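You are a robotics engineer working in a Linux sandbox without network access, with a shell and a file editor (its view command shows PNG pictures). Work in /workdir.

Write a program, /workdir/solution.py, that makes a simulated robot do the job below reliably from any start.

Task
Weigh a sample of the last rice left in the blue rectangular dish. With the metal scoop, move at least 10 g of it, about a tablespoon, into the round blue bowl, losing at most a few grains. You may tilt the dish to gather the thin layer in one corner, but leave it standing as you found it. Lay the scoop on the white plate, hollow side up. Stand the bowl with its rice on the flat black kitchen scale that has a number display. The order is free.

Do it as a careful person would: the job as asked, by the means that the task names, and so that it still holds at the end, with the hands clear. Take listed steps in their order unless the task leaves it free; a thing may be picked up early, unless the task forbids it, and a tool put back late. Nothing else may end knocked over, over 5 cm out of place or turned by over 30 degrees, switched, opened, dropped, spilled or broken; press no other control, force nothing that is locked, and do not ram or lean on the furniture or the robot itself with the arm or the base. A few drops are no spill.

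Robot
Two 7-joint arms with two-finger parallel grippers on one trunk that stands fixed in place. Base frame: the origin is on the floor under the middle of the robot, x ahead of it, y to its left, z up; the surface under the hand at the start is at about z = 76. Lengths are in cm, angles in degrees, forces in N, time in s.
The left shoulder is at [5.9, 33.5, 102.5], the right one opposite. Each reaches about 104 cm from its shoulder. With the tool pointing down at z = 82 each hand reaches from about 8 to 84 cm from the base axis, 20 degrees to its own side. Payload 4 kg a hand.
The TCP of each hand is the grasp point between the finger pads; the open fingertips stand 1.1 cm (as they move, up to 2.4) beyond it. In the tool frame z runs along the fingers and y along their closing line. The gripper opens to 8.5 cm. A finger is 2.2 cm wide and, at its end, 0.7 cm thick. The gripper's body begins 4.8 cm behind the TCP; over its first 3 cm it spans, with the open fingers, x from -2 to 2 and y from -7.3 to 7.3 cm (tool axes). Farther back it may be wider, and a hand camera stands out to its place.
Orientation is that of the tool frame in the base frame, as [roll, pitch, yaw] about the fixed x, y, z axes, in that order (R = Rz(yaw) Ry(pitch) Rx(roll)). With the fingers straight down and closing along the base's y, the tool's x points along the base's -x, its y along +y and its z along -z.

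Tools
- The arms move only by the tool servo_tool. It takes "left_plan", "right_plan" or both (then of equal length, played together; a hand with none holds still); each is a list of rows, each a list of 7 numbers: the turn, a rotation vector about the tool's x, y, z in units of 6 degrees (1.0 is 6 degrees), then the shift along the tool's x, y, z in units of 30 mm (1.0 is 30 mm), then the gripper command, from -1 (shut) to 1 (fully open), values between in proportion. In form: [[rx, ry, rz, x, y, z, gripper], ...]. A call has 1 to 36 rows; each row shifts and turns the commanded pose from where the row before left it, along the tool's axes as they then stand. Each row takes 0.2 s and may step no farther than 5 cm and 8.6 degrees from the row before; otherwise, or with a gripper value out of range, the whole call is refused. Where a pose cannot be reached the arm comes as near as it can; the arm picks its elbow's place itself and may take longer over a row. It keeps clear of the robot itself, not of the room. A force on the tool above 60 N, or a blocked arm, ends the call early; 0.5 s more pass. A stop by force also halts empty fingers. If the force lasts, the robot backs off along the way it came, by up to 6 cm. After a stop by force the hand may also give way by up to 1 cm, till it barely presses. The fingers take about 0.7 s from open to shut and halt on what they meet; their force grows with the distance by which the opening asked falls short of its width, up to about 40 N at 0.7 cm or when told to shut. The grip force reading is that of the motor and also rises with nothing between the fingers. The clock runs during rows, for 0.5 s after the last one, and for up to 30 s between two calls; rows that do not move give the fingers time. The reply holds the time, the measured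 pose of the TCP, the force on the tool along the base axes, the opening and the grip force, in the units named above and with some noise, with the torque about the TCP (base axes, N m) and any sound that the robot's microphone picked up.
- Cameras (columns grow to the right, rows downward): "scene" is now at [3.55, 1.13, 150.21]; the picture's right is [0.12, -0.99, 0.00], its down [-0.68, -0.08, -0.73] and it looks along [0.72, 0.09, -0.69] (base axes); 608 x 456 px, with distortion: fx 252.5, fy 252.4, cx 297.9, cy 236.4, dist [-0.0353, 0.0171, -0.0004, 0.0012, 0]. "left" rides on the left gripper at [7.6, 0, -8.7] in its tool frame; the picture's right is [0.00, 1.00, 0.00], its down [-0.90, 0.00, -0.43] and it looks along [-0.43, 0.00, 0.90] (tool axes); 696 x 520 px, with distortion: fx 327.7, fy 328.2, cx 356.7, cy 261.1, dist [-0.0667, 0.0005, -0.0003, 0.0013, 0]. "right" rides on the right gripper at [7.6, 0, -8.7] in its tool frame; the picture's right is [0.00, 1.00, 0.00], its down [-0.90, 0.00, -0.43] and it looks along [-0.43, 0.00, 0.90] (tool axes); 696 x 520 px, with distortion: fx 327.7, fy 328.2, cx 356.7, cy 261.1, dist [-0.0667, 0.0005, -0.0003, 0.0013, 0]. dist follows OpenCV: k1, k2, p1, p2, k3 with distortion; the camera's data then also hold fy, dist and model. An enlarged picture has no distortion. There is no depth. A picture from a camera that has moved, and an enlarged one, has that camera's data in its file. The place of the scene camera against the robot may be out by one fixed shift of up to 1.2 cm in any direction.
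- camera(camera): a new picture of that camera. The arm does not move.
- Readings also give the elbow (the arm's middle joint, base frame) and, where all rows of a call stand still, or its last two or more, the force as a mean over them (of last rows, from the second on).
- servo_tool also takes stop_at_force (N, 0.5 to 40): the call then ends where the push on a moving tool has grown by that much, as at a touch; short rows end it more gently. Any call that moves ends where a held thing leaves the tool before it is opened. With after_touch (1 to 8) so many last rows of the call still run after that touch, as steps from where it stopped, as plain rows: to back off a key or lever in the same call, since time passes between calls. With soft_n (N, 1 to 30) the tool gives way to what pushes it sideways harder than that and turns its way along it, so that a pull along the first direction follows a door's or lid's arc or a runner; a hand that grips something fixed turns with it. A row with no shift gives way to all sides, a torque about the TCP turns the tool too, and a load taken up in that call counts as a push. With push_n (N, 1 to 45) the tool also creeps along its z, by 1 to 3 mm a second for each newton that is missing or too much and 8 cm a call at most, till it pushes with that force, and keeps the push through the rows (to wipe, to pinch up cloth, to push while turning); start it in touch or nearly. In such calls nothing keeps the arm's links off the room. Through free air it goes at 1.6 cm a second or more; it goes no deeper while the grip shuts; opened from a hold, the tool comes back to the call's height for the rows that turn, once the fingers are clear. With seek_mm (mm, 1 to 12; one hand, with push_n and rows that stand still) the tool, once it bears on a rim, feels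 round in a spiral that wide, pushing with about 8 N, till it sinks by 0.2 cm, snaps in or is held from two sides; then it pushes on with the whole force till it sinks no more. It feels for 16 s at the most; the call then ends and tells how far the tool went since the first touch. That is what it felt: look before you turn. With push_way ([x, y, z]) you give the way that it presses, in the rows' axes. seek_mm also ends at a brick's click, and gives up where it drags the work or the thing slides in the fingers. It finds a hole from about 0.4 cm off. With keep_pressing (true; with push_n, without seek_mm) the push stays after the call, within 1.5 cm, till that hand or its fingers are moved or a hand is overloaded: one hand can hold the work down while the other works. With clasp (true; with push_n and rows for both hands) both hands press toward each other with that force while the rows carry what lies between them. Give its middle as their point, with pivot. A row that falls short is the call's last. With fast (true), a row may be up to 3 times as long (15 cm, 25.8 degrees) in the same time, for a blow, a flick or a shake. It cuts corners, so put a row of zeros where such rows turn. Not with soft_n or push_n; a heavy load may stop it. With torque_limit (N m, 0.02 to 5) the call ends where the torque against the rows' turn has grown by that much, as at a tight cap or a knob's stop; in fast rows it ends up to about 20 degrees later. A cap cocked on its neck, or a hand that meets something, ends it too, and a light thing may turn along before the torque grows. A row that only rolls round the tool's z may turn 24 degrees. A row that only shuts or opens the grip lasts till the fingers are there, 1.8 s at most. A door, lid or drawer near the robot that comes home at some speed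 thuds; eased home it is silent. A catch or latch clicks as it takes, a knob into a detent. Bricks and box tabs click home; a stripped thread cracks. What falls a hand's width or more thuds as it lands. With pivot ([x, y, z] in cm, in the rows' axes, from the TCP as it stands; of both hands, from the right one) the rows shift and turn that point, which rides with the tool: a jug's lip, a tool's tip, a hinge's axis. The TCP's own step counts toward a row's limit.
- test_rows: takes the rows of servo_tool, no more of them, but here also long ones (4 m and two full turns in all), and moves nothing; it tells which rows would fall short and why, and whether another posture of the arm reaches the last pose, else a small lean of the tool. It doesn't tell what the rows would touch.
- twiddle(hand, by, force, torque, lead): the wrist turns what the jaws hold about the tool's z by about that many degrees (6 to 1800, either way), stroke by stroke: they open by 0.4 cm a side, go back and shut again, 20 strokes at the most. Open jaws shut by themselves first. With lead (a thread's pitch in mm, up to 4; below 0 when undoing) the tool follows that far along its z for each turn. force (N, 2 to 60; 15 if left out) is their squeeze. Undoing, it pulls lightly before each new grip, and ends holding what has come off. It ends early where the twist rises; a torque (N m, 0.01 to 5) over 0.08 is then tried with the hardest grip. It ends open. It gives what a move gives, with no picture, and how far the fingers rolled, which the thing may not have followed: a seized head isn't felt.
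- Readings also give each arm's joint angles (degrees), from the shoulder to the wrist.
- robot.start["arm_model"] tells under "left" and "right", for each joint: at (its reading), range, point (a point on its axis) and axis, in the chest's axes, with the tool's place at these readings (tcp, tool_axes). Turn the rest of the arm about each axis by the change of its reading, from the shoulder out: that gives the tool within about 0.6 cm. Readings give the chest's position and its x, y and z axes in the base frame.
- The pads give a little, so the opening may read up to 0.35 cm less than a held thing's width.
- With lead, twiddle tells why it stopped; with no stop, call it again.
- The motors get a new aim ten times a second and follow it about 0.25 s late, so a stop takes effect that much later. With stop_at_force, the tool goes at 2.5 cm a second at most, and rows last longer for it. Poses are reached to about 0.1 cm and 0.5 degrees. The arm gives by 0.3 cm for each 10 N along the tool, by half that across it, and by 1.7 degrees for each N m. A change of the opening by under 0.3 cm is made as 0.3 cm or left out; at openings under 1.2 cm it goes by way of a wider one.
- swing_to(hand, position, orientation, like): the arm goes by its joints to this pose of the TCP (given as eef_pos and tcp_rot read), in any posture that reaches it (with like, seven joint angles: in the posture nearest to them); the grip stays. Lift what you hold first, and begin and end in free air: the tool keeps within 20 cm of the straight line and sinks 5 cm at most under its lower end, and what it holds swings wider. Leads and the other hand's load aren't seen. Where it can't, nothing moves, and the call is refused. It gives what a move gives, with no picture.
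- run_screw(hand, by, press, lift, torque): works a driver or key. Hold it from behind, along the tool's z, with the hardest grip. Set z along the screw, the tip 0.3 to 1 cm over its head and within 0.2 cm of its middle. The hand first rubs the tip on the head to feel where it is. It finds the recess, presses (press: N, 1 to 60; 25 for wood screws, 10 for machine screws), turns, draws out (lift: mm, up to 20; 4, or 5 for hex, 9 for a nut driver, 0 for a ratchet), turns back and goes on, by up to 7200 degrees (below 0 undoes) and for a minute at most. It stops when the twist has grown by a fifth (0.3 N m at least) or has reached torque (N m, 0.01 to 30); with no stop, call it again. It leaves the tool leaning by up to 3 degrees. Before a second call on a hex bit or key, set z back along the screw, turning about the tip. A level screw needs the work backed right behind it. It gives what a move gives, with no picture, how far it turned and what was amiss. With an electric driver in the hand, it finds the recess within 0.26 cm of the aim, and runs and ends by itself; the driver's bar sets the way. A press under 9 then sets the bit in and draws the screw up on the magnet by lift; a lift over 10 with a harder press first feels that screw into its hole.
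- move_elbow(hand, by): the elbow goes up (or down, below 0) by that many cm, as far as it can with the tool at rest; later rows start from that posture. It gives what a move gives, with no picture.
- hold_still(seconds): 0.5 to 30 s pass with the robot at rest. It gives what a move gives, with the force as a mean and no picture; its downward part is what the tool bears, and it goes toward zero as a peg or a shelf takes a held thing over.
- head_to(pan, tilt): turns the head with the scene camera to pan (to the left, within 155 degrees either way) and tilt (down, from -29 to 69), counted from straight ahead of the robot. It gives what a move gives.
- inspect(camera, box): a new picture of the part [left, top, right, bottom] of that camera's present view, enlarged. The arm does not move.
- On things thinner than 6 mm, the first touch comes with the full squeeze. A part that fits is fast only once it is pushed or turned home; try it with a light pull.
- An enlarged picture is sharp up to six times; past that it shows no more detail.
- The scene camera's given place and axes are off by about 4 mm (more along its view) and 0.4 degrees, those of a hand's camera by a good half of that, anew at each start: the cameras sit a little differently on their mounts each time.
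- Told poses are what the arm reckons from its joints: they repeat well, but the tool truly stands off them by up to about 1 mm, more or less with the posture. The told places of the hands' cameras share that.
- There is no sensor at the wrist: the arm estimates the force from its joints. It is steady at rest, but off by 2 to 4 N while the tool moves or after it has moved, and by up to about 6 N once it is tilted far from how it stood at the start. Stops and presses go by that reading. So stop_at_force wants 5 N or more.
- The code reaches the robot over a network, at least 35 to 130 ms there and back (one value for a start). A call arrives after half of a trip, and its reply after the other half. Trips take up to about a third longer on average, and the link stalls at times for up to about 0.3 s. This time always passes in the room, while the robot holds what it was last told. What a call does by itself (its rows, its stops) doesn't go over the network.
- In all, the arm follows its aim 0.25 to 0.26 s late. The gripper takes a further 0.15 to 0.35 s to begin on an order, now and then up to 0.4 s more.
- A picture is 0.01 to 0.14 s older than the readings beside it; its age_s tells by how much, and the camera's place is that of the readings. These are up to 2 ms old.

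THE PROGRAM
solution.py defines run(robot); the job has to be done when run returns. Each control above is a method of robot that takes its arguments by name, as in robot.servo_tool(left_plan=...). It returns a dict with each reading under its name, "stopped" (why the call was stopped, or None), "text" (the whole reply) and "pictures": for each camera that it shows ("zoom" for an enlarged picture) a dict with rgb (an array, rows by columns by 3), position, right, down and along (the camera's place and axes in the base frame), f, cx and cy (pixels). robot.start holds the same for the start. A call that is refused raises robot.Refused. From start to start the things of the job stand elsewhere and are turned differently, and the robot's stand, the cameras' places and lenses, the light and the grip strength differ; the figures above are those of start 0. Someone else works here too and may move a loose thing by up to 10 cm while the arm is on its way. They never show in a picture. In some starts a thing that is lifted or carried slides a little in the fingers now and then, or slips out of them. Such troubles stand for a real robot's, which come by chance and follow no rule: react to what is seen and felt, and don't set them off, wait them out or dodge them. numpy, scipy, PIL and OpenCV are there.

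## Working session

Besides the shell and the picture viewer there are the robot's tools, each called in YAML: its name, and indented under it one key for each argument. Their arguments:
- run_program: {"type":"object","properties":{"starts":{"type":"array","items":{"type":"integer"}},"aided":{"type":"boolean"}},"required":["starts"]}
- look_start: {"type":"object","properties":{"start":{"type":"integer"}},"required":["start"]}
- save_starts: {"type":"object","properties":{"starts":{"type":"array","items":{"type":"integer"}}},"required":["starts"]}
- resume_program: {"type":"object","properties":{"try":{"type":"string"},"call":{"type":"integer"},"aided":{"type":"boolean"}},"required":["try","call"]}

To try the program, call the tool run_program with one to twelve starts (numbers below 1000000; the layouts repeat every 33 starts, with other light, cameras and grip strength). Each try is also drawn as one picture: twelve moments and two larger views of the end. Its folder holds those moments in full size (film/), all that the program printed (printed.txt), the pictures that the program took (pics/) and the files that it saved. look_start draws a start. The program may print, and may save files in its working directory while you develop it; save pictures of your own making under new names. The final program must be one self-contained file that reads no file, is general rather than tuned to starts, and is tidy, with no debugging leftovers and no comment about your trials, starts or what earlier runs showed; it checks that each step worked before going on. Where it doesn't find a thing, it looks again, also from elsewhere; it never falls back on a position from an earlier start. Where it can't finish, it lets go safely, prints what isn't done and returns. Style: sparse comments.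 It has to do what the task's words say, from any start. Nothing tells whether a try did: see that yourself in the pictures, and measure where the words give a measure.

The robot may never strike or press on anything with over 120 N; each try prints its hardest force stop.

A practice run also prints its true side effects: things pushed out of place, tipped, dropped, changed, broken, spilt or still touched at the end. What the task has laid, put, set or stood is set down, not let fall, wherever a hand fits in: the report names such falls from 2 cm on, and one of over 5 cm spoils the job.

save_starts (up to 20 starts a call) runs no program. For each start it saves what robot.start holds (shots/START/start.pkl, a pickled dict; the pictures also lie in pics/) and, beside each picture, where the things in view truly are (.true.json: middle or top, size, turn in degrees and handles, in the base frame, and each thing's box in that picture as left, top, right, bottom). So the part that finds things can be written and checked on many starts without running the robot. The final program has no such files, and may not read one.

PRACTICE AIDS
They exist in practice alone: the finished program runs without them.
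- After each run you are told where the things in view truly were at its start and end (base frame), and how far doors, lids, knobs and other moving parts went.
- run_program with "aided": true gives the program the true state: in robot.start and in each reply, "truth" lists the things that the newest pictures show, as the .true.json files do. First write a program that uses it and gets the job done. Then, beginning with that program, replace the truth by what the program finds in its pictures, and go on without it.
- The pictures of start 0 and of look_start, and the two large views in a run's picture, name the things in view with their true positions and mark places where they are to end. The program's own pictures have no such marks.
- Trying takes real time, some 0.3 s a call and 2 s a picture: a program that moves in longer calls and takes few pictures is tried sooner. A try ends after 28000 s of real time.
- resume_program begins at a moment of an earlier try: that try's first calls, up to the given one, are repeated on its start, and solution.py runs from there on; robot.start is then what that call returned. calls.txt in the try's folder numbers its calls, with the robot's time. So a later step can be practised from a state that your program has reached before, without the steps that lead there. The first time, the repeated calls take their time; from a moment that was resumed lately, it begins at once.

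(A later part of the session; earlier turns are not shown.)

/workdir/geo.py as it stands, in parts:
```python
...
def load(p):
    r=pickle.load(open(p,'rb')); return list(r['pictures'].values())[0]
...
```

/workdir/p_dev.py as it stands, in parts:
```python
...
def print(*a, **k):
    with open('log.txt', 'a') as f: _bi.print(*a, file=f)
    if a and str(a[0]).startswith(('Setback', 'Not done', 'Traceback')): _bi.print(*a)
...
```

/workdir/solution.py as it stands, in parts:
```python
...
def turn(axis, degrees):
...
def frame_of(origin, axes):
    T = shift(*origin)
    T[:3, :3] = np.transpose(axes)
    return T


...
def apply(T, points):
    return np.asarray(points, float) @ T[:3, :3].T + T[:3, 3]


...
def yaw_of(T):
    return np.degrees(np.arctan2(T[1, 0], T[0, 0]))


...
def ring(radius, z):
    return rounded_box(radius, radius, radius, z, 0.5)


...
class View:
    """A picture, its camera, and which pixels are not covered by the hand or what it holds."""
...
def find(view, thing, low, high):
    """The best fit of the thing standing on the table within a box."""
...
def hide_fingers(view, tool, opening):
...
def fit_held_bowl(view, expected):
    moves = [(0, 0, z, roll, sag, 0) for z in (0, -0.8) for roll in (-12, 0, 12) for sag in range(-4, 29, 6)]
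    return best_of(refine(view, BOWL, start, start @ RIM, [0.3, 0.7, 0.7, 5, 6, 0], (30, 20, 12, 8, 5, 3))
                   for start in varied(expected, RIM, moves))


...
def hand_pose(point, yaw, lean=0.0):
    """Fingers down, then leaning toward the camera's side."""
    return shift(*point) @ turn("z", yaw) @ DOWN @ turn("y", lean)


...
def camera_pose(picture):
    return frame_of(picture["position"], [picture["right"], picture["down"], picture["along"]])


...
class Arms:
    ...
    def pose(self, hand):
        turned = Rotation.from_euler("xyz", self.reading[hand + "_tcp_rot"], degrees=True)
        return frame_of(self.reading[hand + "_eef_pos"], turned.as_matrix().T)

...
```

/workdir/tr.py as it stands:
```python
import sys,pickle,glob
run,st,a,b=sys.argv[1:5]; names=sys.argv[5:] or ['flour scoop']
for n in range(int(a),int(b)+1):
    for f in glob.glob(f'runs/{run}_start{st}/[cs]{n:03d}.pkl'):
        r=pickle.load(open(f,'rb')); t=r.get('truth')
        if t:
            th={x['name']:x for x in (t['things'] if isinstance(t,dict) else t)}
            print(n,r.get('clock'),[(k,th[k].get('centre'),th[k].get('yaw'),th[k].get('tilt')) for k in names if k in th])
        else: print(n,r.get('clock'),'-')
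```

View /workdir/v/a.png

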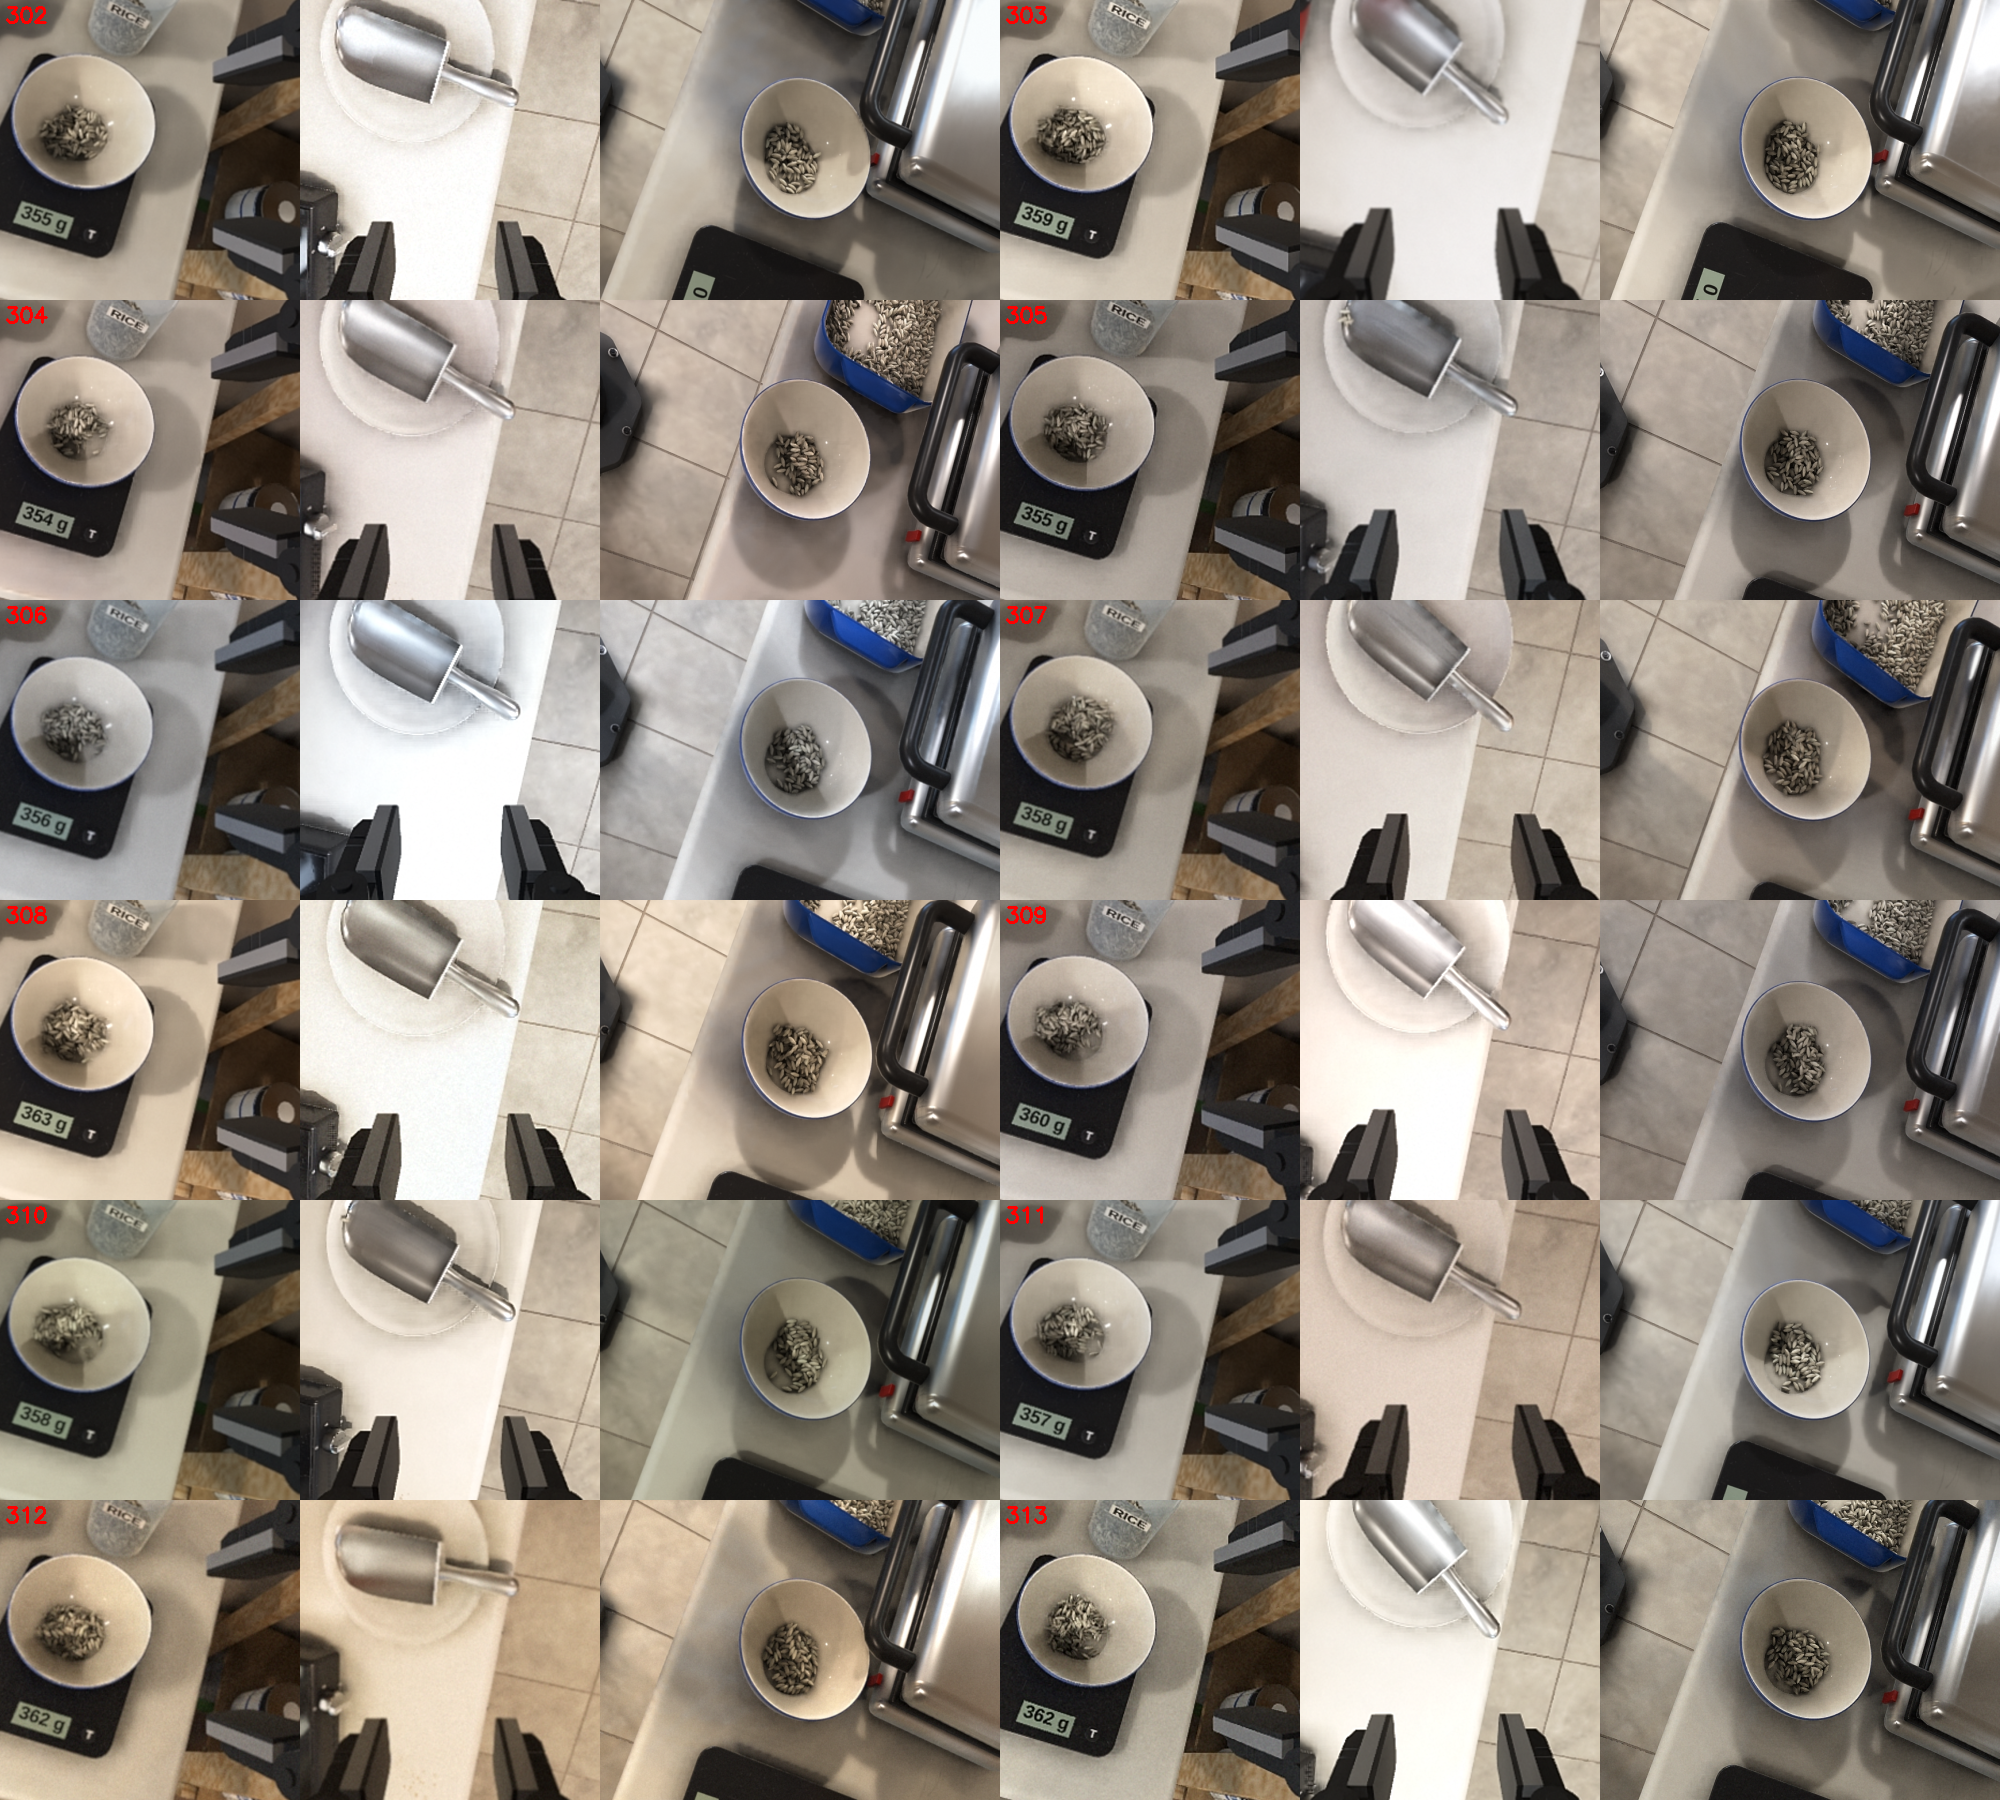

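```bash
cd /workdir && python3 - <<'E'
import cv2,numpy as np,glob
a=cv2.imread('runs/030_start307/pics/074_right.png'); 
fs=sorted(glob.glob('runs/030_start308/pics/*_right.png')); b=cv2.imread(fs[-2])
f=sorted(glob.glob('runs/030_start307/film/*.png')); print(f)
c=[cv2.resize(cv2.imread(x),(696,520)) for x in f[-2:]]
cv2.imwrite('v/a.png',np.vstack([np.hstack([a,b]),np.hstack(c)]))
E
grep -h "bowl" runs/02[4569]_start*/log.txt | grep -i "heldbowl\|held" | head -50 | cut -c1-160; sed -n 1,68p p_dev.py | grep -n -i bowl
```

```text
['runs/030_start307/film/00_0s.png', 'runs/030_start307/film/01_14s.png', 'runs/030_start307/film/02_19s.png', 'runs/030_start307/film/03_32s.png', 'runs/030_start307/film/04_43s.png', 'runs/030_start307/film/05_58s.png', 'runs/030_start307/film/06_63s.png', 'runs/030_start307/film/07_82s.png', 'runs/030_start307/film/08_94s.png', 'runs/030_start307/film/09_110s.png', 'runs/030_start307/film/10_117s.png', 'runs/030_start307/film/11_124s.png']
    heldbowl 0.84 [ 66.88 -41.24  84.87] [-5.   -0.06] {'name': 'cereal bowl', 'centre': [67.0, -41.1, 84.8], 'size': [15.0, 14.8, 6.8], 'yaw': 166.0, 'tilt': 5
    heldbowl 0.84 [ 66.93 -46.18  85.2 ] [-4.64 -0.36] {'name': 'cereal bowl', 'centre': [66.9, -46.3, 84.6], 'size': [15.0, 14.8, 6.8], 'yaw': -87.0, 'tilt': 4
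    heldbowl 0.86 [ 76.83 -49.57  83.93] [  1.5 -13.4] {'name': 'cereal bowl', 'centre': [76.9, -49.5, 83.4], 'size': [15.0, 14.8, 6.8], 'yaw': 16.0, 'tilt': 14
    heldbowl 0.86 [ 66.58 -41.12  84.51] [-5.05  1.47] {'name': 'cereal bowl', 'centre': [66.9, -41.1, 84.4], 'size': [15.0, 14.8, 6.8], 'yaw': -174.0, 'tilt': 
    heldbowl 0.85 [ 66.8  -40.97  85.  ] [-5.66 -0.2 ] {'name': 'cereal bowl', 'centre': [66.7, -41.1, 84.7], 'size': [15.0, 14.8, 6.8], 'yaw': 85.0, 'tilt': 5,
    heldbowl 0.86 [ 66.82 -45.89  84.98] [-5.45  0.9 ] {'name': 'cereal bowl', 'centre': [66.9, -45.9, 85.1], 'size': [15.0, 14.8, 6.8], 'yaw': 180.0, 'tilt': 6
    heldbowl 0.85 [ 67.07 -36.16  84.69] [-4.98  1.12] {'name': 'cereal bowl', 'centre': [67.2, -36.2, 84.5], 'size': [15.0, 14.8, 6.8], 'yaw': -17.0, 'tilt': 5
    heldbowl 0.85 [ 66.73 -41.01  84.84] [-4.18 -0.85] {'name': 'cereal bowl', 'centre': [66.8, -40.9, 84.7], 'size': [15.0, 14.8, 6.8], 'yaw': -88.0, 'tilt': 4
    heldbowl 0.83 [ 67.12 -40.82  85.02] [-5.03 -0.4 ] {'name': 'cereal bowl', 'centre': [67.2, -40.9, 84.7], 'size': [15.0, 14.8, 6.8], 'yaw': 90.0, 'tilt': 5,
    heldbowl 0.84 [ 66.37 -40.93  84.57] [-4.05 -0.95] {'name': 'cereal bowl', 'centre': [66.6, -40.9, 84.7], 'size': [15.0, 14.8, 6.8], 'yaw': 122.0, 'tilt': 5
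    heldbowl 0.84 [ 66.57 -35.94  84.57] [-4.86  0.5 ] {'name': 'cereal bowl', 'centre': [66.8, -35.9, 84.7], 'size': [15.0, 14.8, 6.8], 'yaw': -139.0, 'tilt': 
    heldbowl 0.84 [ 66.76 -40.95  84.64] [-5.2  -0.27] {'name': 'cereal bowl', 'centre': [66.7, -40.9, 84.7], 'size': [15.0, 14.8, 6.8], 'yaw': 51.0, 'tilt': 5,
    heldbowl 0.88 [ 66.98 -40.54  84.05] [-5.6   2.58] {'name': 'cereal bowl', 'centre': [67.2, -40.7, 84.0], 'size': [15.0, 14.8, 6.8], 'yaw': 6.0, 'tilt': 6, 
    heldbowl 0.86 [ 66.96 -35.43  85.39] [-4.91  0.62] {'name': 'cereal bowl', 'centre': [67.0, -35.8, 84.9], 'size': [15.0, 14.8, 6.8], 'yaw': -160.0, 'tilt': 
    heldbowl 0.86 [ 66.91 -45.75  84.16] [-4.93 -4.79] {'name': 'cereal bowl', 'centre': [67.2, -45.8, 83.7], 'size': [15.0, 14.8, 6.8], 'yaw': 90.0, 'tilt': 7,
    heldbowl 0.84 [ 72.2  -46.17  85.14] [-5.04 -0.39] {'name': 'cereal bowl', 'centre': [71.9, -46.1, 84.6], 'size': [15.0, 14.8, 6.8], 'yaw': 171.0, 'tilt': 5
    heldbowl 0.83 [ 66.84 -35.41  84.44] [ -6.86 -10.69] {'name': 'cereal bowl', 'centre': [67.1, -35.4, 84.2], 'size': [15.0, 14.8, 6.8], 'yaw': 17.0, 'tilt': 
    heldbowl 0.84 [ 67.13 -41.18  85.14] [-4.77  0.03] {'name': 'cereal bowl', 'centre': [67.2, -41.2, 84.7], 'size': [15.0, 14.8, 6.8], 'yaw': -175.0, 'tilt': 
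    heldbowl 0.85 [ 67.08 -41.26  84.39] [-4.97  1.16] {'name': 'cereal bowl', 'centre': [67.2, -41.2, 84.2], 'size': [15.0, 14.8, 6.8], 'yaw': -77.0, 'tilt': 5
    heldbowl 0.85 [ 67.17 -40.91  85.31] [-4.72  0.62] {'name': 'cereal bowl', 'centre': [67.1, -41.0, 85.0], 'size': [15.0, 14.8, 6.8], 'yaw': -30.0, 'tilt': 5
    heldbowl 0.80 [ 66.32 -35.78  85.13] [-5.39  0.47] {'name': 'cereal bowl', 'centre': [66.7, -36.0, 84.9], 'size': [15.0, 14.8, 6.8], 'yaw': 15.0, 'tilt': 6,
    heldbowl 0.84 [ 67.04 -46.21  85.03] [-4.88  0.51] {'name': 'cereal bowl', 'centre': [67.1, -46.3, 84.7], 'size': [15.0, 14.8, 6.8], 'yaw': 2.0, 'tilt': 5, 
    heldbowl 0.84 [ 67.2  -35.74  84.82] [-5.33  0.18] {'name': 'cereal bowl', 'centre': [67.1, -35.9, 84.8], 'size': [15.0, 14.8, 6.8], 'yaw': -77.0, 'tilt': 5
    heldbowl 0.84 [ 66.5  -36.16  84.65] [-4.69  0.23] {'name': 'cereal bowl', 'centre': [66.7, -36.0, 84.6], 'size': [15.0, 14.8, 6.8], 'yaw': 174.0, 'tilt': 5
    heldbowl 0.84 [ 66.79 -35.07  82.61] [ -0.58 -10.79] {'name': 'cereal bowl', 'centre': [67.4, -35.1, 82.2], 'size': [15.0, 14.8, 6.8], 'yaw': 14.0, 'tilt': 
    heldbowl 0.83 [ 67.19 -35.8   84.71] [-5.46  0.04] {'name': 'cereal bowl', 'centre': [67.1, -36.0, 84.6], 'size': [15.0, 14.8, 6.8], 'yaw': -77.0, 'tilt': 5
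    heldbowl 0.85 [ 67.01 -36.31  85.24] [-5.45  0.35] {'name': 'cereal bowl', 'centre': [66.9, -36.4, 84.8], 'size': [15.0, 14.8, 6.8], 'yaw': 89.0, 'tilt': 5,
    heldbowl 0.84 [ 72.34 -46.08  84.78] [-5.34  0.12] {'name': 'cereal bowl', 'centre': [72.3, -45.9, 84.5], 'size': [15.0, 14.8, 6.8], 'yaw': -90.0, 'tilt': 5
    heldbowl 0.85 [ 66.85 -45.57  84.43] [-4.18 -0.89] {'name': 'cereal bowl', 'centre': [67.0, -45.4, 84.8], 'size': [15.0, 14.8, 6.8], 'yaw': 97.0, 'tilt': 5,
    heldbowl 0.86 [ 66.51 -41.1   84.23] [-5.04 -0.05] {'name': 'cereal bowl', 'centre': [66.7, -41.0, 84.5], 'size': [15.0, 14.8, 6.8], 'yaw': -1.0, 'tilt': 5,
    heldbowl 0.86 [ 67.02 -40.8   84.27] [-5.32 -0.66] {'name': 'cereal bowl', 'centre': [67.2, -40.8, 84.3], 'size': [15.0, 14.8, 6.8], 'yaw': -170.0, 'tilt': 
    heldbowl 0.86 [ 66.45 -45.97  84.62] [-4.63  0.31] {'name': 'cereal bowl', 'centre': [66.8, -45.9, 84.4], 'size': [15.0, 14.8, 6.8], 'yaw': 0.0, 'tilt': 5, 
    heldbowl 0.85 [ 67.14 -40.7   84.94] [-4.66 -0.95] {'name': 'cereal bowl', 'centre': [67.2, -40.7, 84.8], 'size': [15.0, 14.8, 6.8], 'yaw': 72.0, 'tilt': 5,
    heldbowl 0.86 [ 67.33 -35.58  85.24] [-5.35  0.67] {'name': 'cereal bowl', 'centre': [67.3, -35.8, 84.9], 'size': [15.0, 14.8, 6.8], 'yaw': 2.0, 'tilt': 6, 
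    heldbowl 0.84 [ 77.28 -51.2   84.41] [-4.4  -0.05] {'name': 'cereal bowl', 'centre': [77.1, -50.8, 84.5], 'size': [15.0, 14.8, 6.8], 'yaw': 8.0, 'tilt': 4, 
    heldbowl 0.85 [ 67.19 -40.78  84.97] [-4.76  0.56] {'name': 'cereal bowl', 'centre': [67.1, -40.8, 84.8], 'size': [15.0, 14.8, 6.8], 'yaw': -175.0, 'tilt': 
    heldbowl 0.83 [ 72.08 -46.1   85.19] [-4.59  0.26] {'name': 'cereal bowl', 'centre': [72.0, -46.2, 84.6], 'size': [15.0, 14.8, 6.8], 'yaw': 171.0, 'tilt': 4
    heldbowl 0.84 [ 66.92 -35.92  84.59] [-5.    0.07] {'name': 'cereal bowl', 'centre': [67.0, -35.7, 84.6], 'size': [15.0, 14.8, 6.8], 'yaw': 17.0, 'tilt': 5,
    heldbowl 0.86 [ 71.34 -46.09  84.35] [-4.49  0.  ] {'name': 'cereal bowl', 'centre': [71.6, -45.8, 84.6], 'size': [15.0, 14.8, 6.8], 'yaw': -91.0, 'tilt': 5
    heldbowl 0.85 [ 71.68 -45.89  84.73] [-5.24  0.35] {'name': 'cereal bowl', 'centre': [71.7, -45.7, 84.7], 'size': [15.0, 14.8, 6.8], 'yaw': 87.0, 'tilt': 5,
    heldbowl 0.84 [ 66.5  -41.25  85.11] [-5.63  1.25] {'name': 'cereal bowl', 'centre': [66.7, -41.6, 84.8], 'size': [15.0, 14.8, 6.8], 'yaw': -167.0, 'tilt': 
    heldbowl 0.86 [ 66.22 -45.3   84.8 ] [-5.48  0.48] {'name': 'cereal bowl', 'centre': [66.5, -45.7, 84.6], 'size': [15.0, 14.8, 6.8], 'yaw': 4.0, 'tilt': 6, 
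    heldbowl 0.84 [ 66.79 -35.91  84.96] [-5.29  0.07] {'name': 'cereal bowl', 'centre': [66.8, -35.9, 84.7], 'size': [15.0, 14.8, 6.8], 'yaw': 1.0, 'tilt': 5, 
    heldbowl 0.86 [ 76.89 -50.42  85.05] [-4.28  0.25] {'name': 'cereal bowl', 'centre': [76.9, -50.8, 84.7], 'size': [15.0, 14.8, 6.8], 'yaw': 11.0, 'tilt': 4,
    heldbowl 0.88 [ 71.48 -45.58  84.15] [-5.3   0.98] {'name': 'cereal bowl', 'centre': [71.7, -45.9, 84.1], 'size': [15.0, 14.8, 6.8], 'yaw': 175.0, 'tilt': 5
    heldbowl 0.85 [ 76.98 -50.72  84.86] [-4.39  0.55] {'name': 'cereal bowl', 'centre': [77.0, -50.8, 84.7], 'size': [15.0, 14.8, 6.8], 'yaw': 10.0, 'tilt': 5,
11:_NAMES = {'dish': 'oven dish', 'bowl': 'cereal bowl', 'plate': 'side plate', 'scale': 'kitchen scale', 'scoop': 'flour scoop'}
56:_wrap(globals(), 'fit_held_bowl', lambda f, v, e: print('    heldbowl %.2f' % f.score, apply(f.pose, (0, 0, 3.4)), np.degrees(f.pose[:2, 2]), _D['truth'].get('cereal bowl')))
```

View /workdir/v/a.png

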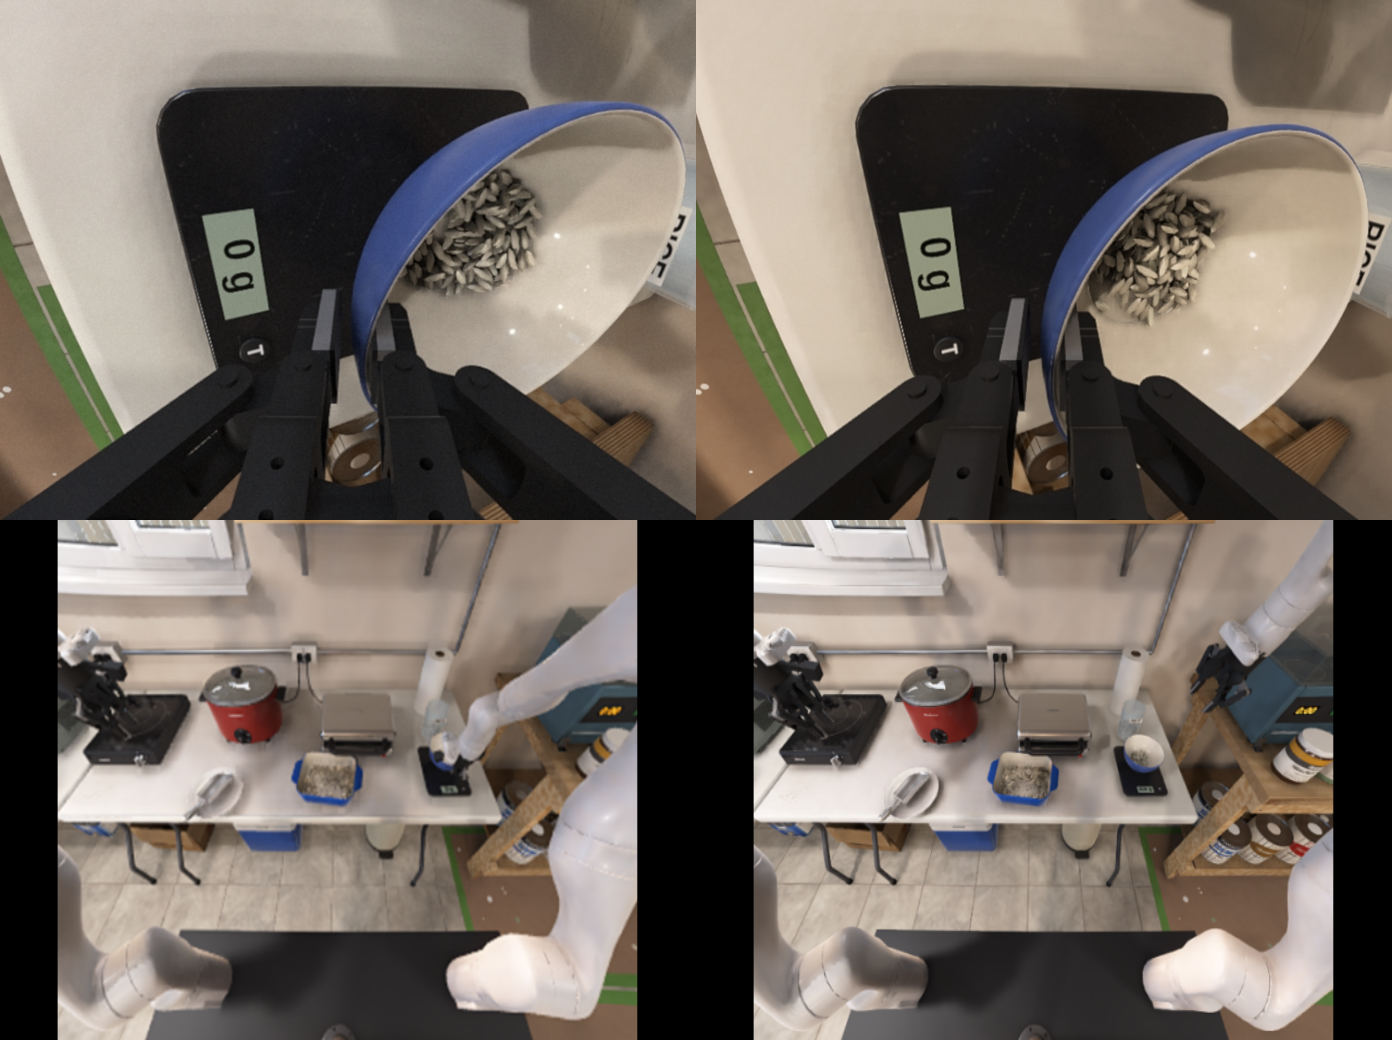

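```bash
cd /workdir && cat > t19.py <<'E'
import sys,glob,json,cv2,numpy as np
import solution as S
np.set_printoptions(precision=2,suppress=True)
for st in sys.argv[2:]:
  print(st)
  for f in sorted(glob.glob(f'runs/{sys.argv[1]}_start{st}/pics/*_right.png'))[-4:]:
    j=json.load(open(f[:-3]+'json')); j['rgb']=cv2.imread(f)[...,::-1]
    v=S.View(j); a=S.find(v,S.SCALE,(55,-60),(80,-30))
    print(' ',f[-13:],a.pose[:2,3],round(S.yaw_of(a.pose),1),round(a.score,2), v.eye)
E
python3 t19.py 030 307 308; cat runs/030_start307/pics/074_right.json | head -30
```

```text
307
  066_right.png [ 64.77 -40.85] 0.4 0.85 [ 50.82 -19.33 120.01]
  068_right.png [ 64.64 -40.72] 1.0 0.58 [ 42.13 -11.04  95.99]
  074_right.png [ 65.16 -41.13] 0.4 0.67 [ 56.06 -33.47  94.42]
  082_right.png [ 65.04 -41.18] 0.3 0.75 [ 52.69 -39.29 120.02]
308
  066_right.png [ 64.57 -41.13] 0.0 0.76 [ 51.02 -20.28 119.94]
  068_right.png [ 64.27 -40.76] 1.4 0.61 [ 46.65 -10.64  95.86]
  074_right.png [ 64.45 -41.21] 0.2 0.69 [ 55.45 -33.68  94.21]
  081_right.png [ 64.46 -41.31] -0.2 0.77 [ 52.71 -39.6  120.05]
{"position": [56.06, -33.47, 94.42], "right": [0.9133, -0.0051, 0.4072], "down": [-0.1821, -0.8996, 0.3971], "along": [0.3642, -0.4369, -0.8225], "f": 327.7, "cx": 356.7, "cy": 261.1, "fy": 328.2, "dist": [-0.0667, 0.0005, -0.0003, 0.0013, 0], "model": "radial", "age_s": 0.037}
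```

```bash
cd /workdir && cat > t20.py <<'E'
import sys,glob,json,cv2,numpy as np
import solution as S
from numpy.linalg import inv
np.set_printoptions(precision=2,suppress=True)
for d in sorted(glob.glob(f'runs/{sys.argv[1]}_start*')):
    f=sorted(glob.glob(d+'/pics/*_right.png'))[-2]
    j=json.load(open(f[:-3]+'json')); j['rgb']=cv2.imread(f)[...,::-1]
    v=S.View(j)
    mount=S.frame_of([7.6,0,-8.7],[[0,1,0],[-0.9,0,-0.435],[-0.435,0,0.9]])
    tool=S.camera_pose(j)@inv(mount); S.hide_fingers(v,tool,1.0)
    grasp = S.RIM @ S.turn("y", -17) @ S.hand_pose((0, 0, 0), -90)
    fit=S.fit_held_bowl(v,tool@inv(grasp))
    print(d[-3:],round(fit.score,2),'bottom',fit.pose[:3,3],'lowest',S.apply(fit.pose,S.ring(3.5,0))[:,2].min().round(2),np.degrees(fit.pose[:2,2]),'tool',tool[:3,3])
E
python3 t20.py 030; grep -h -A8 "heldbowl 0.84 \[ 66.79 -35.07" runs/02[4569]_start*/log.txt | cut -c1-200;  grep -l "heldbowl 0.84 \[ 66.79 -35.07" runs/02[4569]_start*/log.txt
```

```text
302 0.85 bottom [ 66.43 -41.21  81.25] lowest 80.98 [-4.39 -0.02] tool [ 59.15 -41.3   86.35]
303 0.85 bottom [ 66.99 -41.13  81.49] lowest 81.14 [-5.76  0.51] tool [ 59.31 -41.13  86.32]
304 0.85 bottom [ 67.25 -46.24  81.23] lowest 80.92 [-5.1   0.16] tool [ 59.57 -46.13  86.35]
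305 0.85 bottom [ 67.17 -36.31  81.39] lowest 81.05 [-5.57  0.74] tool [ 59.61 -36.31  86.24]
306 0.84 bottom [ 67.59 -40.97  81.51] lowest 81.22 [-4.7  -1.14] tool [ 59.86 -40.88  86.36]
307 0.83 bottom [ 67.19 -39.59  81.06] lowest 80.48 [-3.68 -8.87] tool [ 59.56 -41.09  86.47]
308 0.84 bottom [ 66.3  -41.43  81.11] lowest 80.82 [-4.76  0.2 ] tool [ 58.94 -41.25  86.21]
309 0.85 bottom [ 67.55 -35.1   81.14] lowest 80.82 [-5.3  -0.14] tool [ 59.86 -35.18  86.21]
310 0.85 bottom [ 67.37 -40.74  81.38] lowest 81.04 [-5.53 -0.69] tool [ 59.58 -40.62  86.36]
311 0.85 bottom [ 67.48 -40.8   81.08] lowest 80.78 [-4.83  0.53] tool [ 59.72 -40.8   86.26]
312 0.85 bottom [ 67.22 -35.87  81.32] lowest 80.96 [-5.84  0.23] tool [ 59.47 -35.96  86.34]
313 0.86 bottom [ 67.74 -45.97  81.09] lowest 80.75 [-5.73  0.1 ] tool [ 59.78 -45.95  86.59]
    heldbowl 0.84 [ 66.79 -35.07  82.61] [ -0.58 -10.79] {'name': 'cereal bowl', 'centre': [67.4, -35.1, 82.2], 'size': [15.0, 14.8, 6.8], 'yaw': 14.0, 'tilt': 11, 'foot_top_z': [77.1, 87.4]}
    find scale 0.85 seen 0.60 [ 64.96 -36.36] 1 ('err', array([-0.14, -0.06]), -89.0, 0)
    spot scale True [ 64.94 -36.34]
#93 t=183.0  right rows=2 [59.69, -36.45, 86.33] F [-1.1, -1.8, -3.8] op 0.48 19.9 [6, 30, 5, 109, 26, 18, 65] 
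#94 t=184.4  right rows=4 [59.58, -36.46, 85.02] F [-2.8, -2.2, 3.4] op 0.37 17.9 [7, 32, 7, 110, 26, 15, 65] 
#95 t=186.6 put_bowl_down/set_fingers right rows=1 [59.52, -36.5, 84.97] F [-1.0, -2.8, -1.5] op 4.83 0.2 [6, 32, 6, 111, 26, 15, 65] 
#96 t=187.7  right rows=3 [55.01, -34.46, 95.71] F [-0.3, -2.5, -0.8] op 4.83 0.2 [5, 16, 0, 110, 22, 32, 69] 
#97 t=189.6  right rows=6 [57.97, -41.5, 111.18] F [-0.3, -0.9, -0.9] op 4.83 0.1 [-23, 21, -11, 70, -7, 77, 127] 
#98 view_from_above {'camera': 'right'}
runs/026_start216/log.txt
```

```bash
cd /workdir && for r in "026 216" "025 216" "024 202" "025 214"; do set -- $r; echo == $r; n=$(grep "look_past_bowl" runs/$1_start$2/log.txt | head -1 | sed -E 's/^#([0-9]+).*/\1/'); grep -B8 -m1 "look_past_bowl" runs/$1_start$2/log.txt | grep "^#" | cut -c1-150; python3 tr.py $1 $2 $((n-4)) $((n+4)) 'cereal bowl' 'kitchen scale'; done
```

```text
== 026 216
#86 t=173.3  right rows=7 [46.6, -14.23, 87.43] F [-0.9, -1.7, -0.3] op 4.93 0.1 [36, 23, 7, 117, 12, 25, 50] 
#87 take_bowl {'camera': 'right'}
#88 t=175.0  right rows=5 [48.51, -14.12, 81.7] F [0.3, -2.9, 0.5] op 4.93 0.1 [35, 31, 8, 117, 13, 16, 49] 
#89 t=176.6 take_bowl/set_fingers right rows=1 [48.52, -14.09, 81.76] F [-0.1, -4.4, 1.3] op 1.19 22.1 [35, 31, 8, 117, 13, 16, 48] 
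#90 t=178.2  right rows=5 [48.43, -14.05, 86.21] F [-0.6, -3.1, -5.0] op 1.19 21.6 [43, 25, 15, 120, 16, 15, 44] 
#91 t=181.4  right rows=13 [59.54, -35.95, 86.25] F [-1.2, -1.0, -5.9] op 0.48 19.0 [-14, 31, -13, 109, 17, 17, 78] 
#92 look_past_bowl {'camera': 'right'}
88 175.0 [('cereal bowl', [55.7, -14.2, 79.4], 17.0, 0), ('kitchen scale', [64.8, -36.0, 76.9], -90.0, 0)]
89 176.6 [('cereal bowl', [55.7, -14.2, 79.4], 18.0, 0), ('kitchen scale', [64.8, -36.0, 76.9], -90.0, 0)]
90 178.2 [('cereal bowl', [56.0, -14.2, 84.0], 18.0, 4), ('kitchen scale', [64.8, -36.0, 76.9], -90.0, 0)]
91 181.4 [('cereal bowl', [67.2, -35.0, 82.2], 14.0, 11), ('kitchen scale', [65.1, -36.3, 76.9], -89.0, 0)]
92 None [('cereal bowl', [67.4, -35.1, 82.2], 14.0, 11), ('kitchen scale', [65.1, -36.3, 76.9], -89.0, 0)]
93 183.0 [('cereal bowl', [67.4, -36.4, 82.2], 14.0, 1), ('kitchen scale', [65.1, -36.3, 76.9], -89.0, 0)]
94 184.4 [('cereal bowl', [67.5, -36.4, 81.6], 14.0, 6), ('kitchen scale', [65.1, -36.3, 76.9], -89.0, 0)]
95 186.6 [('cereal bowl', [67.8, -36.4, 81.2], 13.0, 0), ('kitchen scale', [65.1, -36.3, 76.9], -89.0, 0)]
96 187.7 [('cereal bowl', [67.8, -36.4, 81.2], 13.0, 0), ('kitchen scale', [65.1, -36.3, 76.9], -89.0, 0)]
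== 025 216
#91 t=193.8  right rows=7 [46.67, -14.16, 87.39] F [0.4, -1.4, -0.2] op 4.93 0.0 [36, 23, 7, 116, 12, 26, 50] 
#92 take_bowl {'camera': 'right'}
#93 t=195.4  right rows=4 [48.5, -14.12, 81.74] F [-1.4, -2.2, -2.0] op 4.93 0.1 [35, 31, 8, 117, 13, 16, 48] 
#94 t=197.0 take_bowl/set_fingers right rows=1 [48.52, -14.15, 81.75] F [-1.2, -2.5, -1.7] op 1.19 21.3 [35, 31, 8, 117, 13, 16, 48] 
#95 t=198.6  right rows=5 [48.46, -14.18, 86.3] F [-0.7, -0.8, -4.3] op 2.11 22.1 [43, 25, 16, 120, 17, 15, 43] 
#96 t=201.9  right rows=13 [59.48, -35.92, 86.17] F [-1.2, -0.9, -4.0] op 1.16 21.3 [-13, 31, -12, 109, 16, 17, 79] 
#97 look_past_bowl {'camera': 'right'}
93 195.4 [('cereal bowl', [55.7, -14.2, 79.4], 17.0, 0), ('kitchen scale', [64.8, -36.0, 76.9], -90.0, 0)]
94 197.0 [('cereal bowl', [55.7, -14.2, 79.4], 17.0, 0), ('kitchen scale', [64.8, -36.0, 76.9], -90.0, 0)]
95 198.6 [('cereal bowl', [54.2, -14.2, 80.7], 19.0, 26), ('kitchen scale', [64.8, -36.0, 76.9], -90.0, 0)]
96 201.9 [('cereal bowl', [67.2, -35.4, 84.2], 17.0, 13), ('kitchen scale', [65.0, -36.2, 76.9], -89.0, 0)]
97 None [('cereal bowl', [67.1, -35.4, 84.2], 17.0, 13), ('kitchen scale', [65.0, -36.2, 76.9], -89.0, 0)]
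98 203.3 [('cereal bowl', [66.9, -36.2, 82.2], 17.0, 0), ('kitchen scale', [65.0, -36.2, 76.9], -89.0, 0)]
99 205.1 [('cereal bowl', [66.9, -36.2, 81.2], 17.0, 0), ('kitchen scale', [65.0, -36.2, 76.9], -89.0, 0)]
100 206.4 [('cereal bowl', [66.9, -36.2, 81.2], 17.0, 0), ('kitchen scale', [65.0, -36.2, 76.9], -89.0, 0)]
101 207.6 [('cereal bowl', [66.9, -36.2, 81.2], 17.0, 0), ('kitchen scale', [65.0, -36.2, 76.9], -89.0, 0)]
== 024 202
#67 t=148.2  right rows=6 [57.25, -31.91, 87.39] F [-1.1, 0.0, -0.5] op 4.93 0.1 [6, 28, 6, 106, -5, 28, 93] 
#68 take_bowl {'camera': 'right'}
#69 t=149.9  right rows=4 [58.98, -31.76, 81.65] F [-1.3, 0.9, 1.7] op 4.93 0.0 [4, 36, 4, 106, -6, 19, 94] 
#70 t=151.3 take_bowl/set_fingers right rows=1 [58.97, -31.76, 81.74] F [-1.7, 0.9, 1.8] op 1.12 20.1 [4, 36, 4, 107, -6, 19, 94] 
#71 t=153.0  right rows=5 [59.04, -31.71, 86.15] F [-0.5, 0.9, -3.4] op 2.05 20.0 [4, 29, 4, 111, -5, 15, 93] 
#72 t=156.0  right rows=12 [69.69, -51.14, 86.19] F [-2.9, 1.1, -3.8] op 1.23 19.7 [-23, 43, -6, 82, -6, 32, 114] 
#73 look_past_bowl {'camera': 'right'}
69 149.9 [('cereal bowl', [66.0, -31.7, 79.4], 9.0, 0), ('kitchen scale', [74.8, -51.0, 76.9], -90.0, 0)]
70 151.3 [('cereal bowl', [66.1, -31.7, 79.4], 9.0, 0), ('kitchen scale', [74.8, -51.0, 76.9], -90.0, 0)]
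71 153.0 [('cereal bowl', [64.6, -31.8, 80.6], 10.0, 27), ('kitchen scale', [74.8, -51.0, 76.9], -90.0, 0)]
72 156.0 [('cereal bowl', [76.9, -49.5, 83.4], 16.0, 14), ('kitchen scale', [74.8, -51.0, 76.9], -90.0, 0)]
73 None [('cereal bowl', [76.9, -49.5, 83.4], 16.0, 14), ('kitchen scale', [74.8, -51.0, 76.9], -90.0, 0)]
74 157.6 [('cereal bowl', [76.6, -51.2, 81.9], 16.0, 0), ('kitchen scale', [74.8, -51.0, 76.9], -90.0, 0)]
75 159.2 [('cereal bowl', [76.6, -51.3, 81.2], 16.0, 1), ('kitchen scale', [74.8, -51.0, 76.9], -90.0, 0)]
76 160.7 [('cereal bowl', [76.7, -51.3, 81.2], 16.0, 0), ('kitchen scale', [74.8, -51.0, 76.9], -90.0, 0)]
77 162.0 [('cereal bowl', [76.7, -51.3, 81.2], 16.0, 0), ('kitchen scale', [74.8, -51.0, 76.9], -90.0, 0)]
== 025 214
#60 t=109.0  right rows=7 [49.02, -23.87, 87.43] F [-1.2, -0.5, -0.5] op 4.93 0.0 [21, 21, 8, 119, 1, 22, 74] 
#61 take_bowl {'camera': 'right'}
#62 t=110.7  right rows=5 [51.06, -23.83, 81.81] F [-1.0, -0.4, 1.9] op 4.93 0.0 [19, 30, 6, 119, 1, 12, 75] 
#63 t=112.3 take_bowl/set_fingers right rows=1 [51.05, -23.87, 81.86] F [-1.7, -2.2, 2.0] op 1.05 25.1 [19, 30, 7, 120, 1, 12, 74] 
#64 t=114.2  right rows=7 [48.48, -23.85, 86.25] F [1.5, -1.0, -4.6] op 1.05 24.7 [27, 21, 14, 127, 4, 9, 70] 
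#65 t=117.3  right rows=13 [59.46, -46.07, 86.41] F [0.2, 0.5, -3.6] op 1.05 24.9 [-29, 33, -16, 106, 7, 18, 100] 
#66 look_past_bowl {'camera': 'right'}
62 110.7 [('cereal bowl', [58.0, -24.0, 79.4], 90.0, 0), ('kitchen scale', [64.8, -46.0, 76.9], -90.0, 0)]
63 112.3 [('cereal bowl', [58.3, -23.9, 79.4], 91.0, 1), ('kitchen scale', [64.8, -46.0, 76.9], -90.0, 0)]
64 114.2 [('cereal bowl', [55.9, -23.9, 84.4], 91.0, 4), ('kitchen scale', [64.8, -46.0, 76.9], -90.0, 0)]
65 117.3 [('cereal bowl', [67.3, -45.8, 83.8], 90.0, 7), ('kitchen scale', [64.8, -46.0, 76.9], -90.0, 0)]
66 None [('cereal bowl', [67.2, -45.8, 83.7], 90.0, 7), ('kitchen scale', [64.8, -46.0, 76.9], -90.0, 0)]
67 118.5 [('cereal bowl', [66.7, -46.2, 81.8], 91.0, 0), ('kitchen scale', [64.8, -46.0, 76.9], -90.0, 0)]
68 120.0 [('cereal bowl', [66.8, -46.2, 81.3], 90.0, 1), ('kitchen scale', [64.8, -46.0, 76.9], -90.0, 0)]
69 121.3 [('cereal bowl', [66.9, -46.1, 81.2], 90.0, 0), ('kitchen scale', [64.8, -46.0, 76.9], -90.0, 0)]
70 122.4 [('cereal bowl', [66.9, -46.1, 81.2], 90.0, 0), ('kitchen scale', [64.8, -46.0, 76.9], -90.0, 0)]
```

```bash
cd /workdir && mkdir -p bak030 && cp p_*.py bak030/ && cat x3.py && cat p_dev.py && grep -h -B1 -A1 "take_bowl/set_fingers" runs/02[4569]_start*/log.txt | grep -v "^--" | sed -E 's/.* op ([0-9.]+) ([0-9.]+).*/\1 \2/' | paste - - - | awk '{print $3,$5,$4, $5-$3}' | sort -k4 -g | awk 'NR<=4||NR>=40'
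```

```text
_run2 = run
def run(robot):
    global _REPLAY, GOOD_GRIP, _experiment, _LIMIT
    c = robot.start['clock']
    if abs(c - 65.4) < 0.35:
        _REPLAY = ('026_start202', 23); GOOD_GRIP = (1.83, 9); _LIMIT = 260
    else:
        _REPLAY = ('026_start228', 0); _LIMIT = 260
        def _experiment(p):
            job = Job(p); job.arms.reading = robot.start; job.arms.fingers['left'] = AJAR; job.setbacks = 1
            job.places = {BAR.name: standing(71.24, -12.21, -1), DISH.name: standing(64.21, 2.05, 90), SCALE.name: standing(69.81, -46.46, 0),
                          BOWL.name: standing(63.04, -23.31), PLATE.name: standing(70.32, 45.63)}
            job.places[SCOOP.name] = shift(0, 0, 1) @ level(job.rest())
            job.attempt(job.move_rice, 8); job.attempt(job.lay_scoop, 5)
    _run2(robot)


# ================================================================ DEV ONLY
import glob as _glob, pickle as _pk, time as _tm, sys as _sys
np.set_printoptions(precision=2, suppress=True, linewidth=200)
import builtins as _bi
def print(*a, **k):
    with open('log.txt', 'a') as f: _bi.print(*a, file=f)
    if a and str(a[0]).startswith(('Setback', 'Not done', 'Traceback')): _bi.print(*a)
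_D = {'n': 0, 'truth': {}, 'clock': 0}
_NAMES = {'dish': 'oven dish', 'bowl': 'cereal bowl', 'plate': 'side plate', 'scale': 'kitchen scale', 'scoop': 'flour scoop'}
class _Proxy:
    def __init__(s, r):
        s._r = r; s.start = r.start; s.Refused = r.Refused; s._old = None
        if globals().get('_REPLAY'):
            s._old = _glob.glob('/workdir/runs/%s*' % _REPLAY[0])[0]; s.start = _pk.load(open(s._old + '/start.pkl', 'rb'))
        _pk.dump(dict(s.start), open('start.pkl', 'wb'))
    def __getattr__(s, name):
        f = getattr(s._r, name)
        def call(**kw):
            _D['n'] += 1; fn = '%s%03d.pkl' % ('c' if name in ('camera', 'inspect') else 's', _D['n'])
            if s._old and _D['n'] <= _REPLAY[1]: r = _pk.load(open(s._old + '/' + fn, 'rb'))
            else:
                try: r = f(**kw)
                except s.Refused as e: r = {'refused': str(e)}
            _pk.dump(dict(r), open(fn, 'wb'))
            if 'refused' in r: print('#%d %s REFUSED %s' % (_D['n'], name, r['refused'])); raise s.Refused(r['refused'])
            if r.get('clock', 0) > globals().get('_LIMIT', 450) and name == 'servo_tool': raise RuntimeError('dev time limit')
            t = r.get('truth')
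            if t: _D['truth'] = {x['name']: x for x in (t['things'] if isinstance(t, dict) else t)}
            who = '/'.join(fr.f_code.co_name for fr in (_sys._getframe(k) for k in (4, 3, 2)) if fr.f_code.co_name not in ('move', 'play', 'look', 'carry', 'call', 'w'))
            if name == 'servo_tool':
                for h in ('left', 'right'):
                    if h + '_plan' in kw:
                        print('#%d t=%.1f %s %s rows=%d' % (_D['n'], r['clock'], who, h, len(kw[h + '_plan'])), r[h + '_eef_pos'], 'F', r[h + '_ft_force'], 'op', r[h + '_opening'], r[h + '_gripper_force'], [int(a) for a in r[h + '_joint angles']], r['stopped'] or '')
                if r['stopped'] or 'out of reach' in r['text'] or 'sound' in r['text'] or 'heard' in r['text']: print('   TEXT', r['text'][:500].replace('\n', ' | '))
            elif name in ('camera', 'inspect'):
                print('#%d %s %s' % (_D['n'], who, kw))
            else: print('#%d t=%.1f %s' % (_D['n'], r['clock'], name), kw.get('hand'), r.get(str(kw.get('hand')) + '_joint angles'))
            return r
        return call
def _wrap(owner, name, show):
    f = owner[name] if isinstance(owner, dict) else getattr(owner, name)
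    def w(*a, **k):
        r = f(*a, **k); show(r, *a, **k); return r
    owner.__setitem__(name, w) if isinstance(owner, dict) else setattr(owner, name, w)
def _show_find(f, view, thing, low, high):
    t = _D['truth'].get(_NAMES.get(thing.name))
    c = apply(level(f.pose), (2.25, 0.45, 0)) if thing.name == 'scoop' else f.pose[:3, 3]
    print('    find %s %.2f seen %.2f' % (thing.name, f.score, f.seen), c[:2], '%.0f' % yaw_of(f.pose), ('err', c[:2] - t['centre'][:2], t['yaw'], t['tilt']) if t else '')
def _show_held(f, view, expected, margin):
    D = inv(expected @ PINCH) @ f.pose @ PINCH; t = _D['truth'].get('flour scoop')
    c = apply(f.pose @ inv(LYING[0]), [[2.25, 0.45, 2.07], [-4.35, 0.4, 2.5]])
    print('    held %.2f' % f.score, D[:3, 3], Rotation.from_matrix(D[:3, :3]).as_rotvec(degrees=True).round(1), 'lip', apply(f.pose, LIP), ('err', c[0] - t['centre'], c[1] - t['handles'][0], t['centre']) if t else '')
_wrap(globals(), 'find', _show_find); _wrap(globals(), 'fit_held_scoop', _show_held)
_wrap(globals(), 'fit_held_bowl', lambda f, v, e: print('    heldbowl %.2f' % f.score, apply(f.pose, (0, 0, 3.4)), np.degrees(f.pose[:2, 2]), _D['truth'].get('cereal bowl')))
_wrap(globals(), 'grain_area', lambda r, *a, **k: print('    grain %.1f' % r))
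_wrap(Job, 'spot', lambda r, s, v, th, **k: print('    spot', th.name, r, s.places[th.name][:2, 3] if r else ''))
_run = run
def run(robot):
    p = _Proxy(robot)
    try: (globals().get('_experiment') or _run)(p)
    except Exception:
        import traceback; print(traceback.format_exc())
    print('END')
    try:
        p.inspect(camera='scene', box=[330, 130, 608, 338])
    except Exception as e: print(e)
1.08 1.03 24.1 -0.05
1.2 1.15 32.8 -0.05
1.12 1.08 26.1 -0.04
1.12 1.08 32.2 -0.04
1.2 1.2 34.6 0
1.21 1.21 27.9 0
1.21 1.21 41.3 0
1.21 1.21 43.3 0
1.19 2.11 21.3 0.92
1.12 2.05 20.1 0.93
1.17 2.13 44.0 0.96
```

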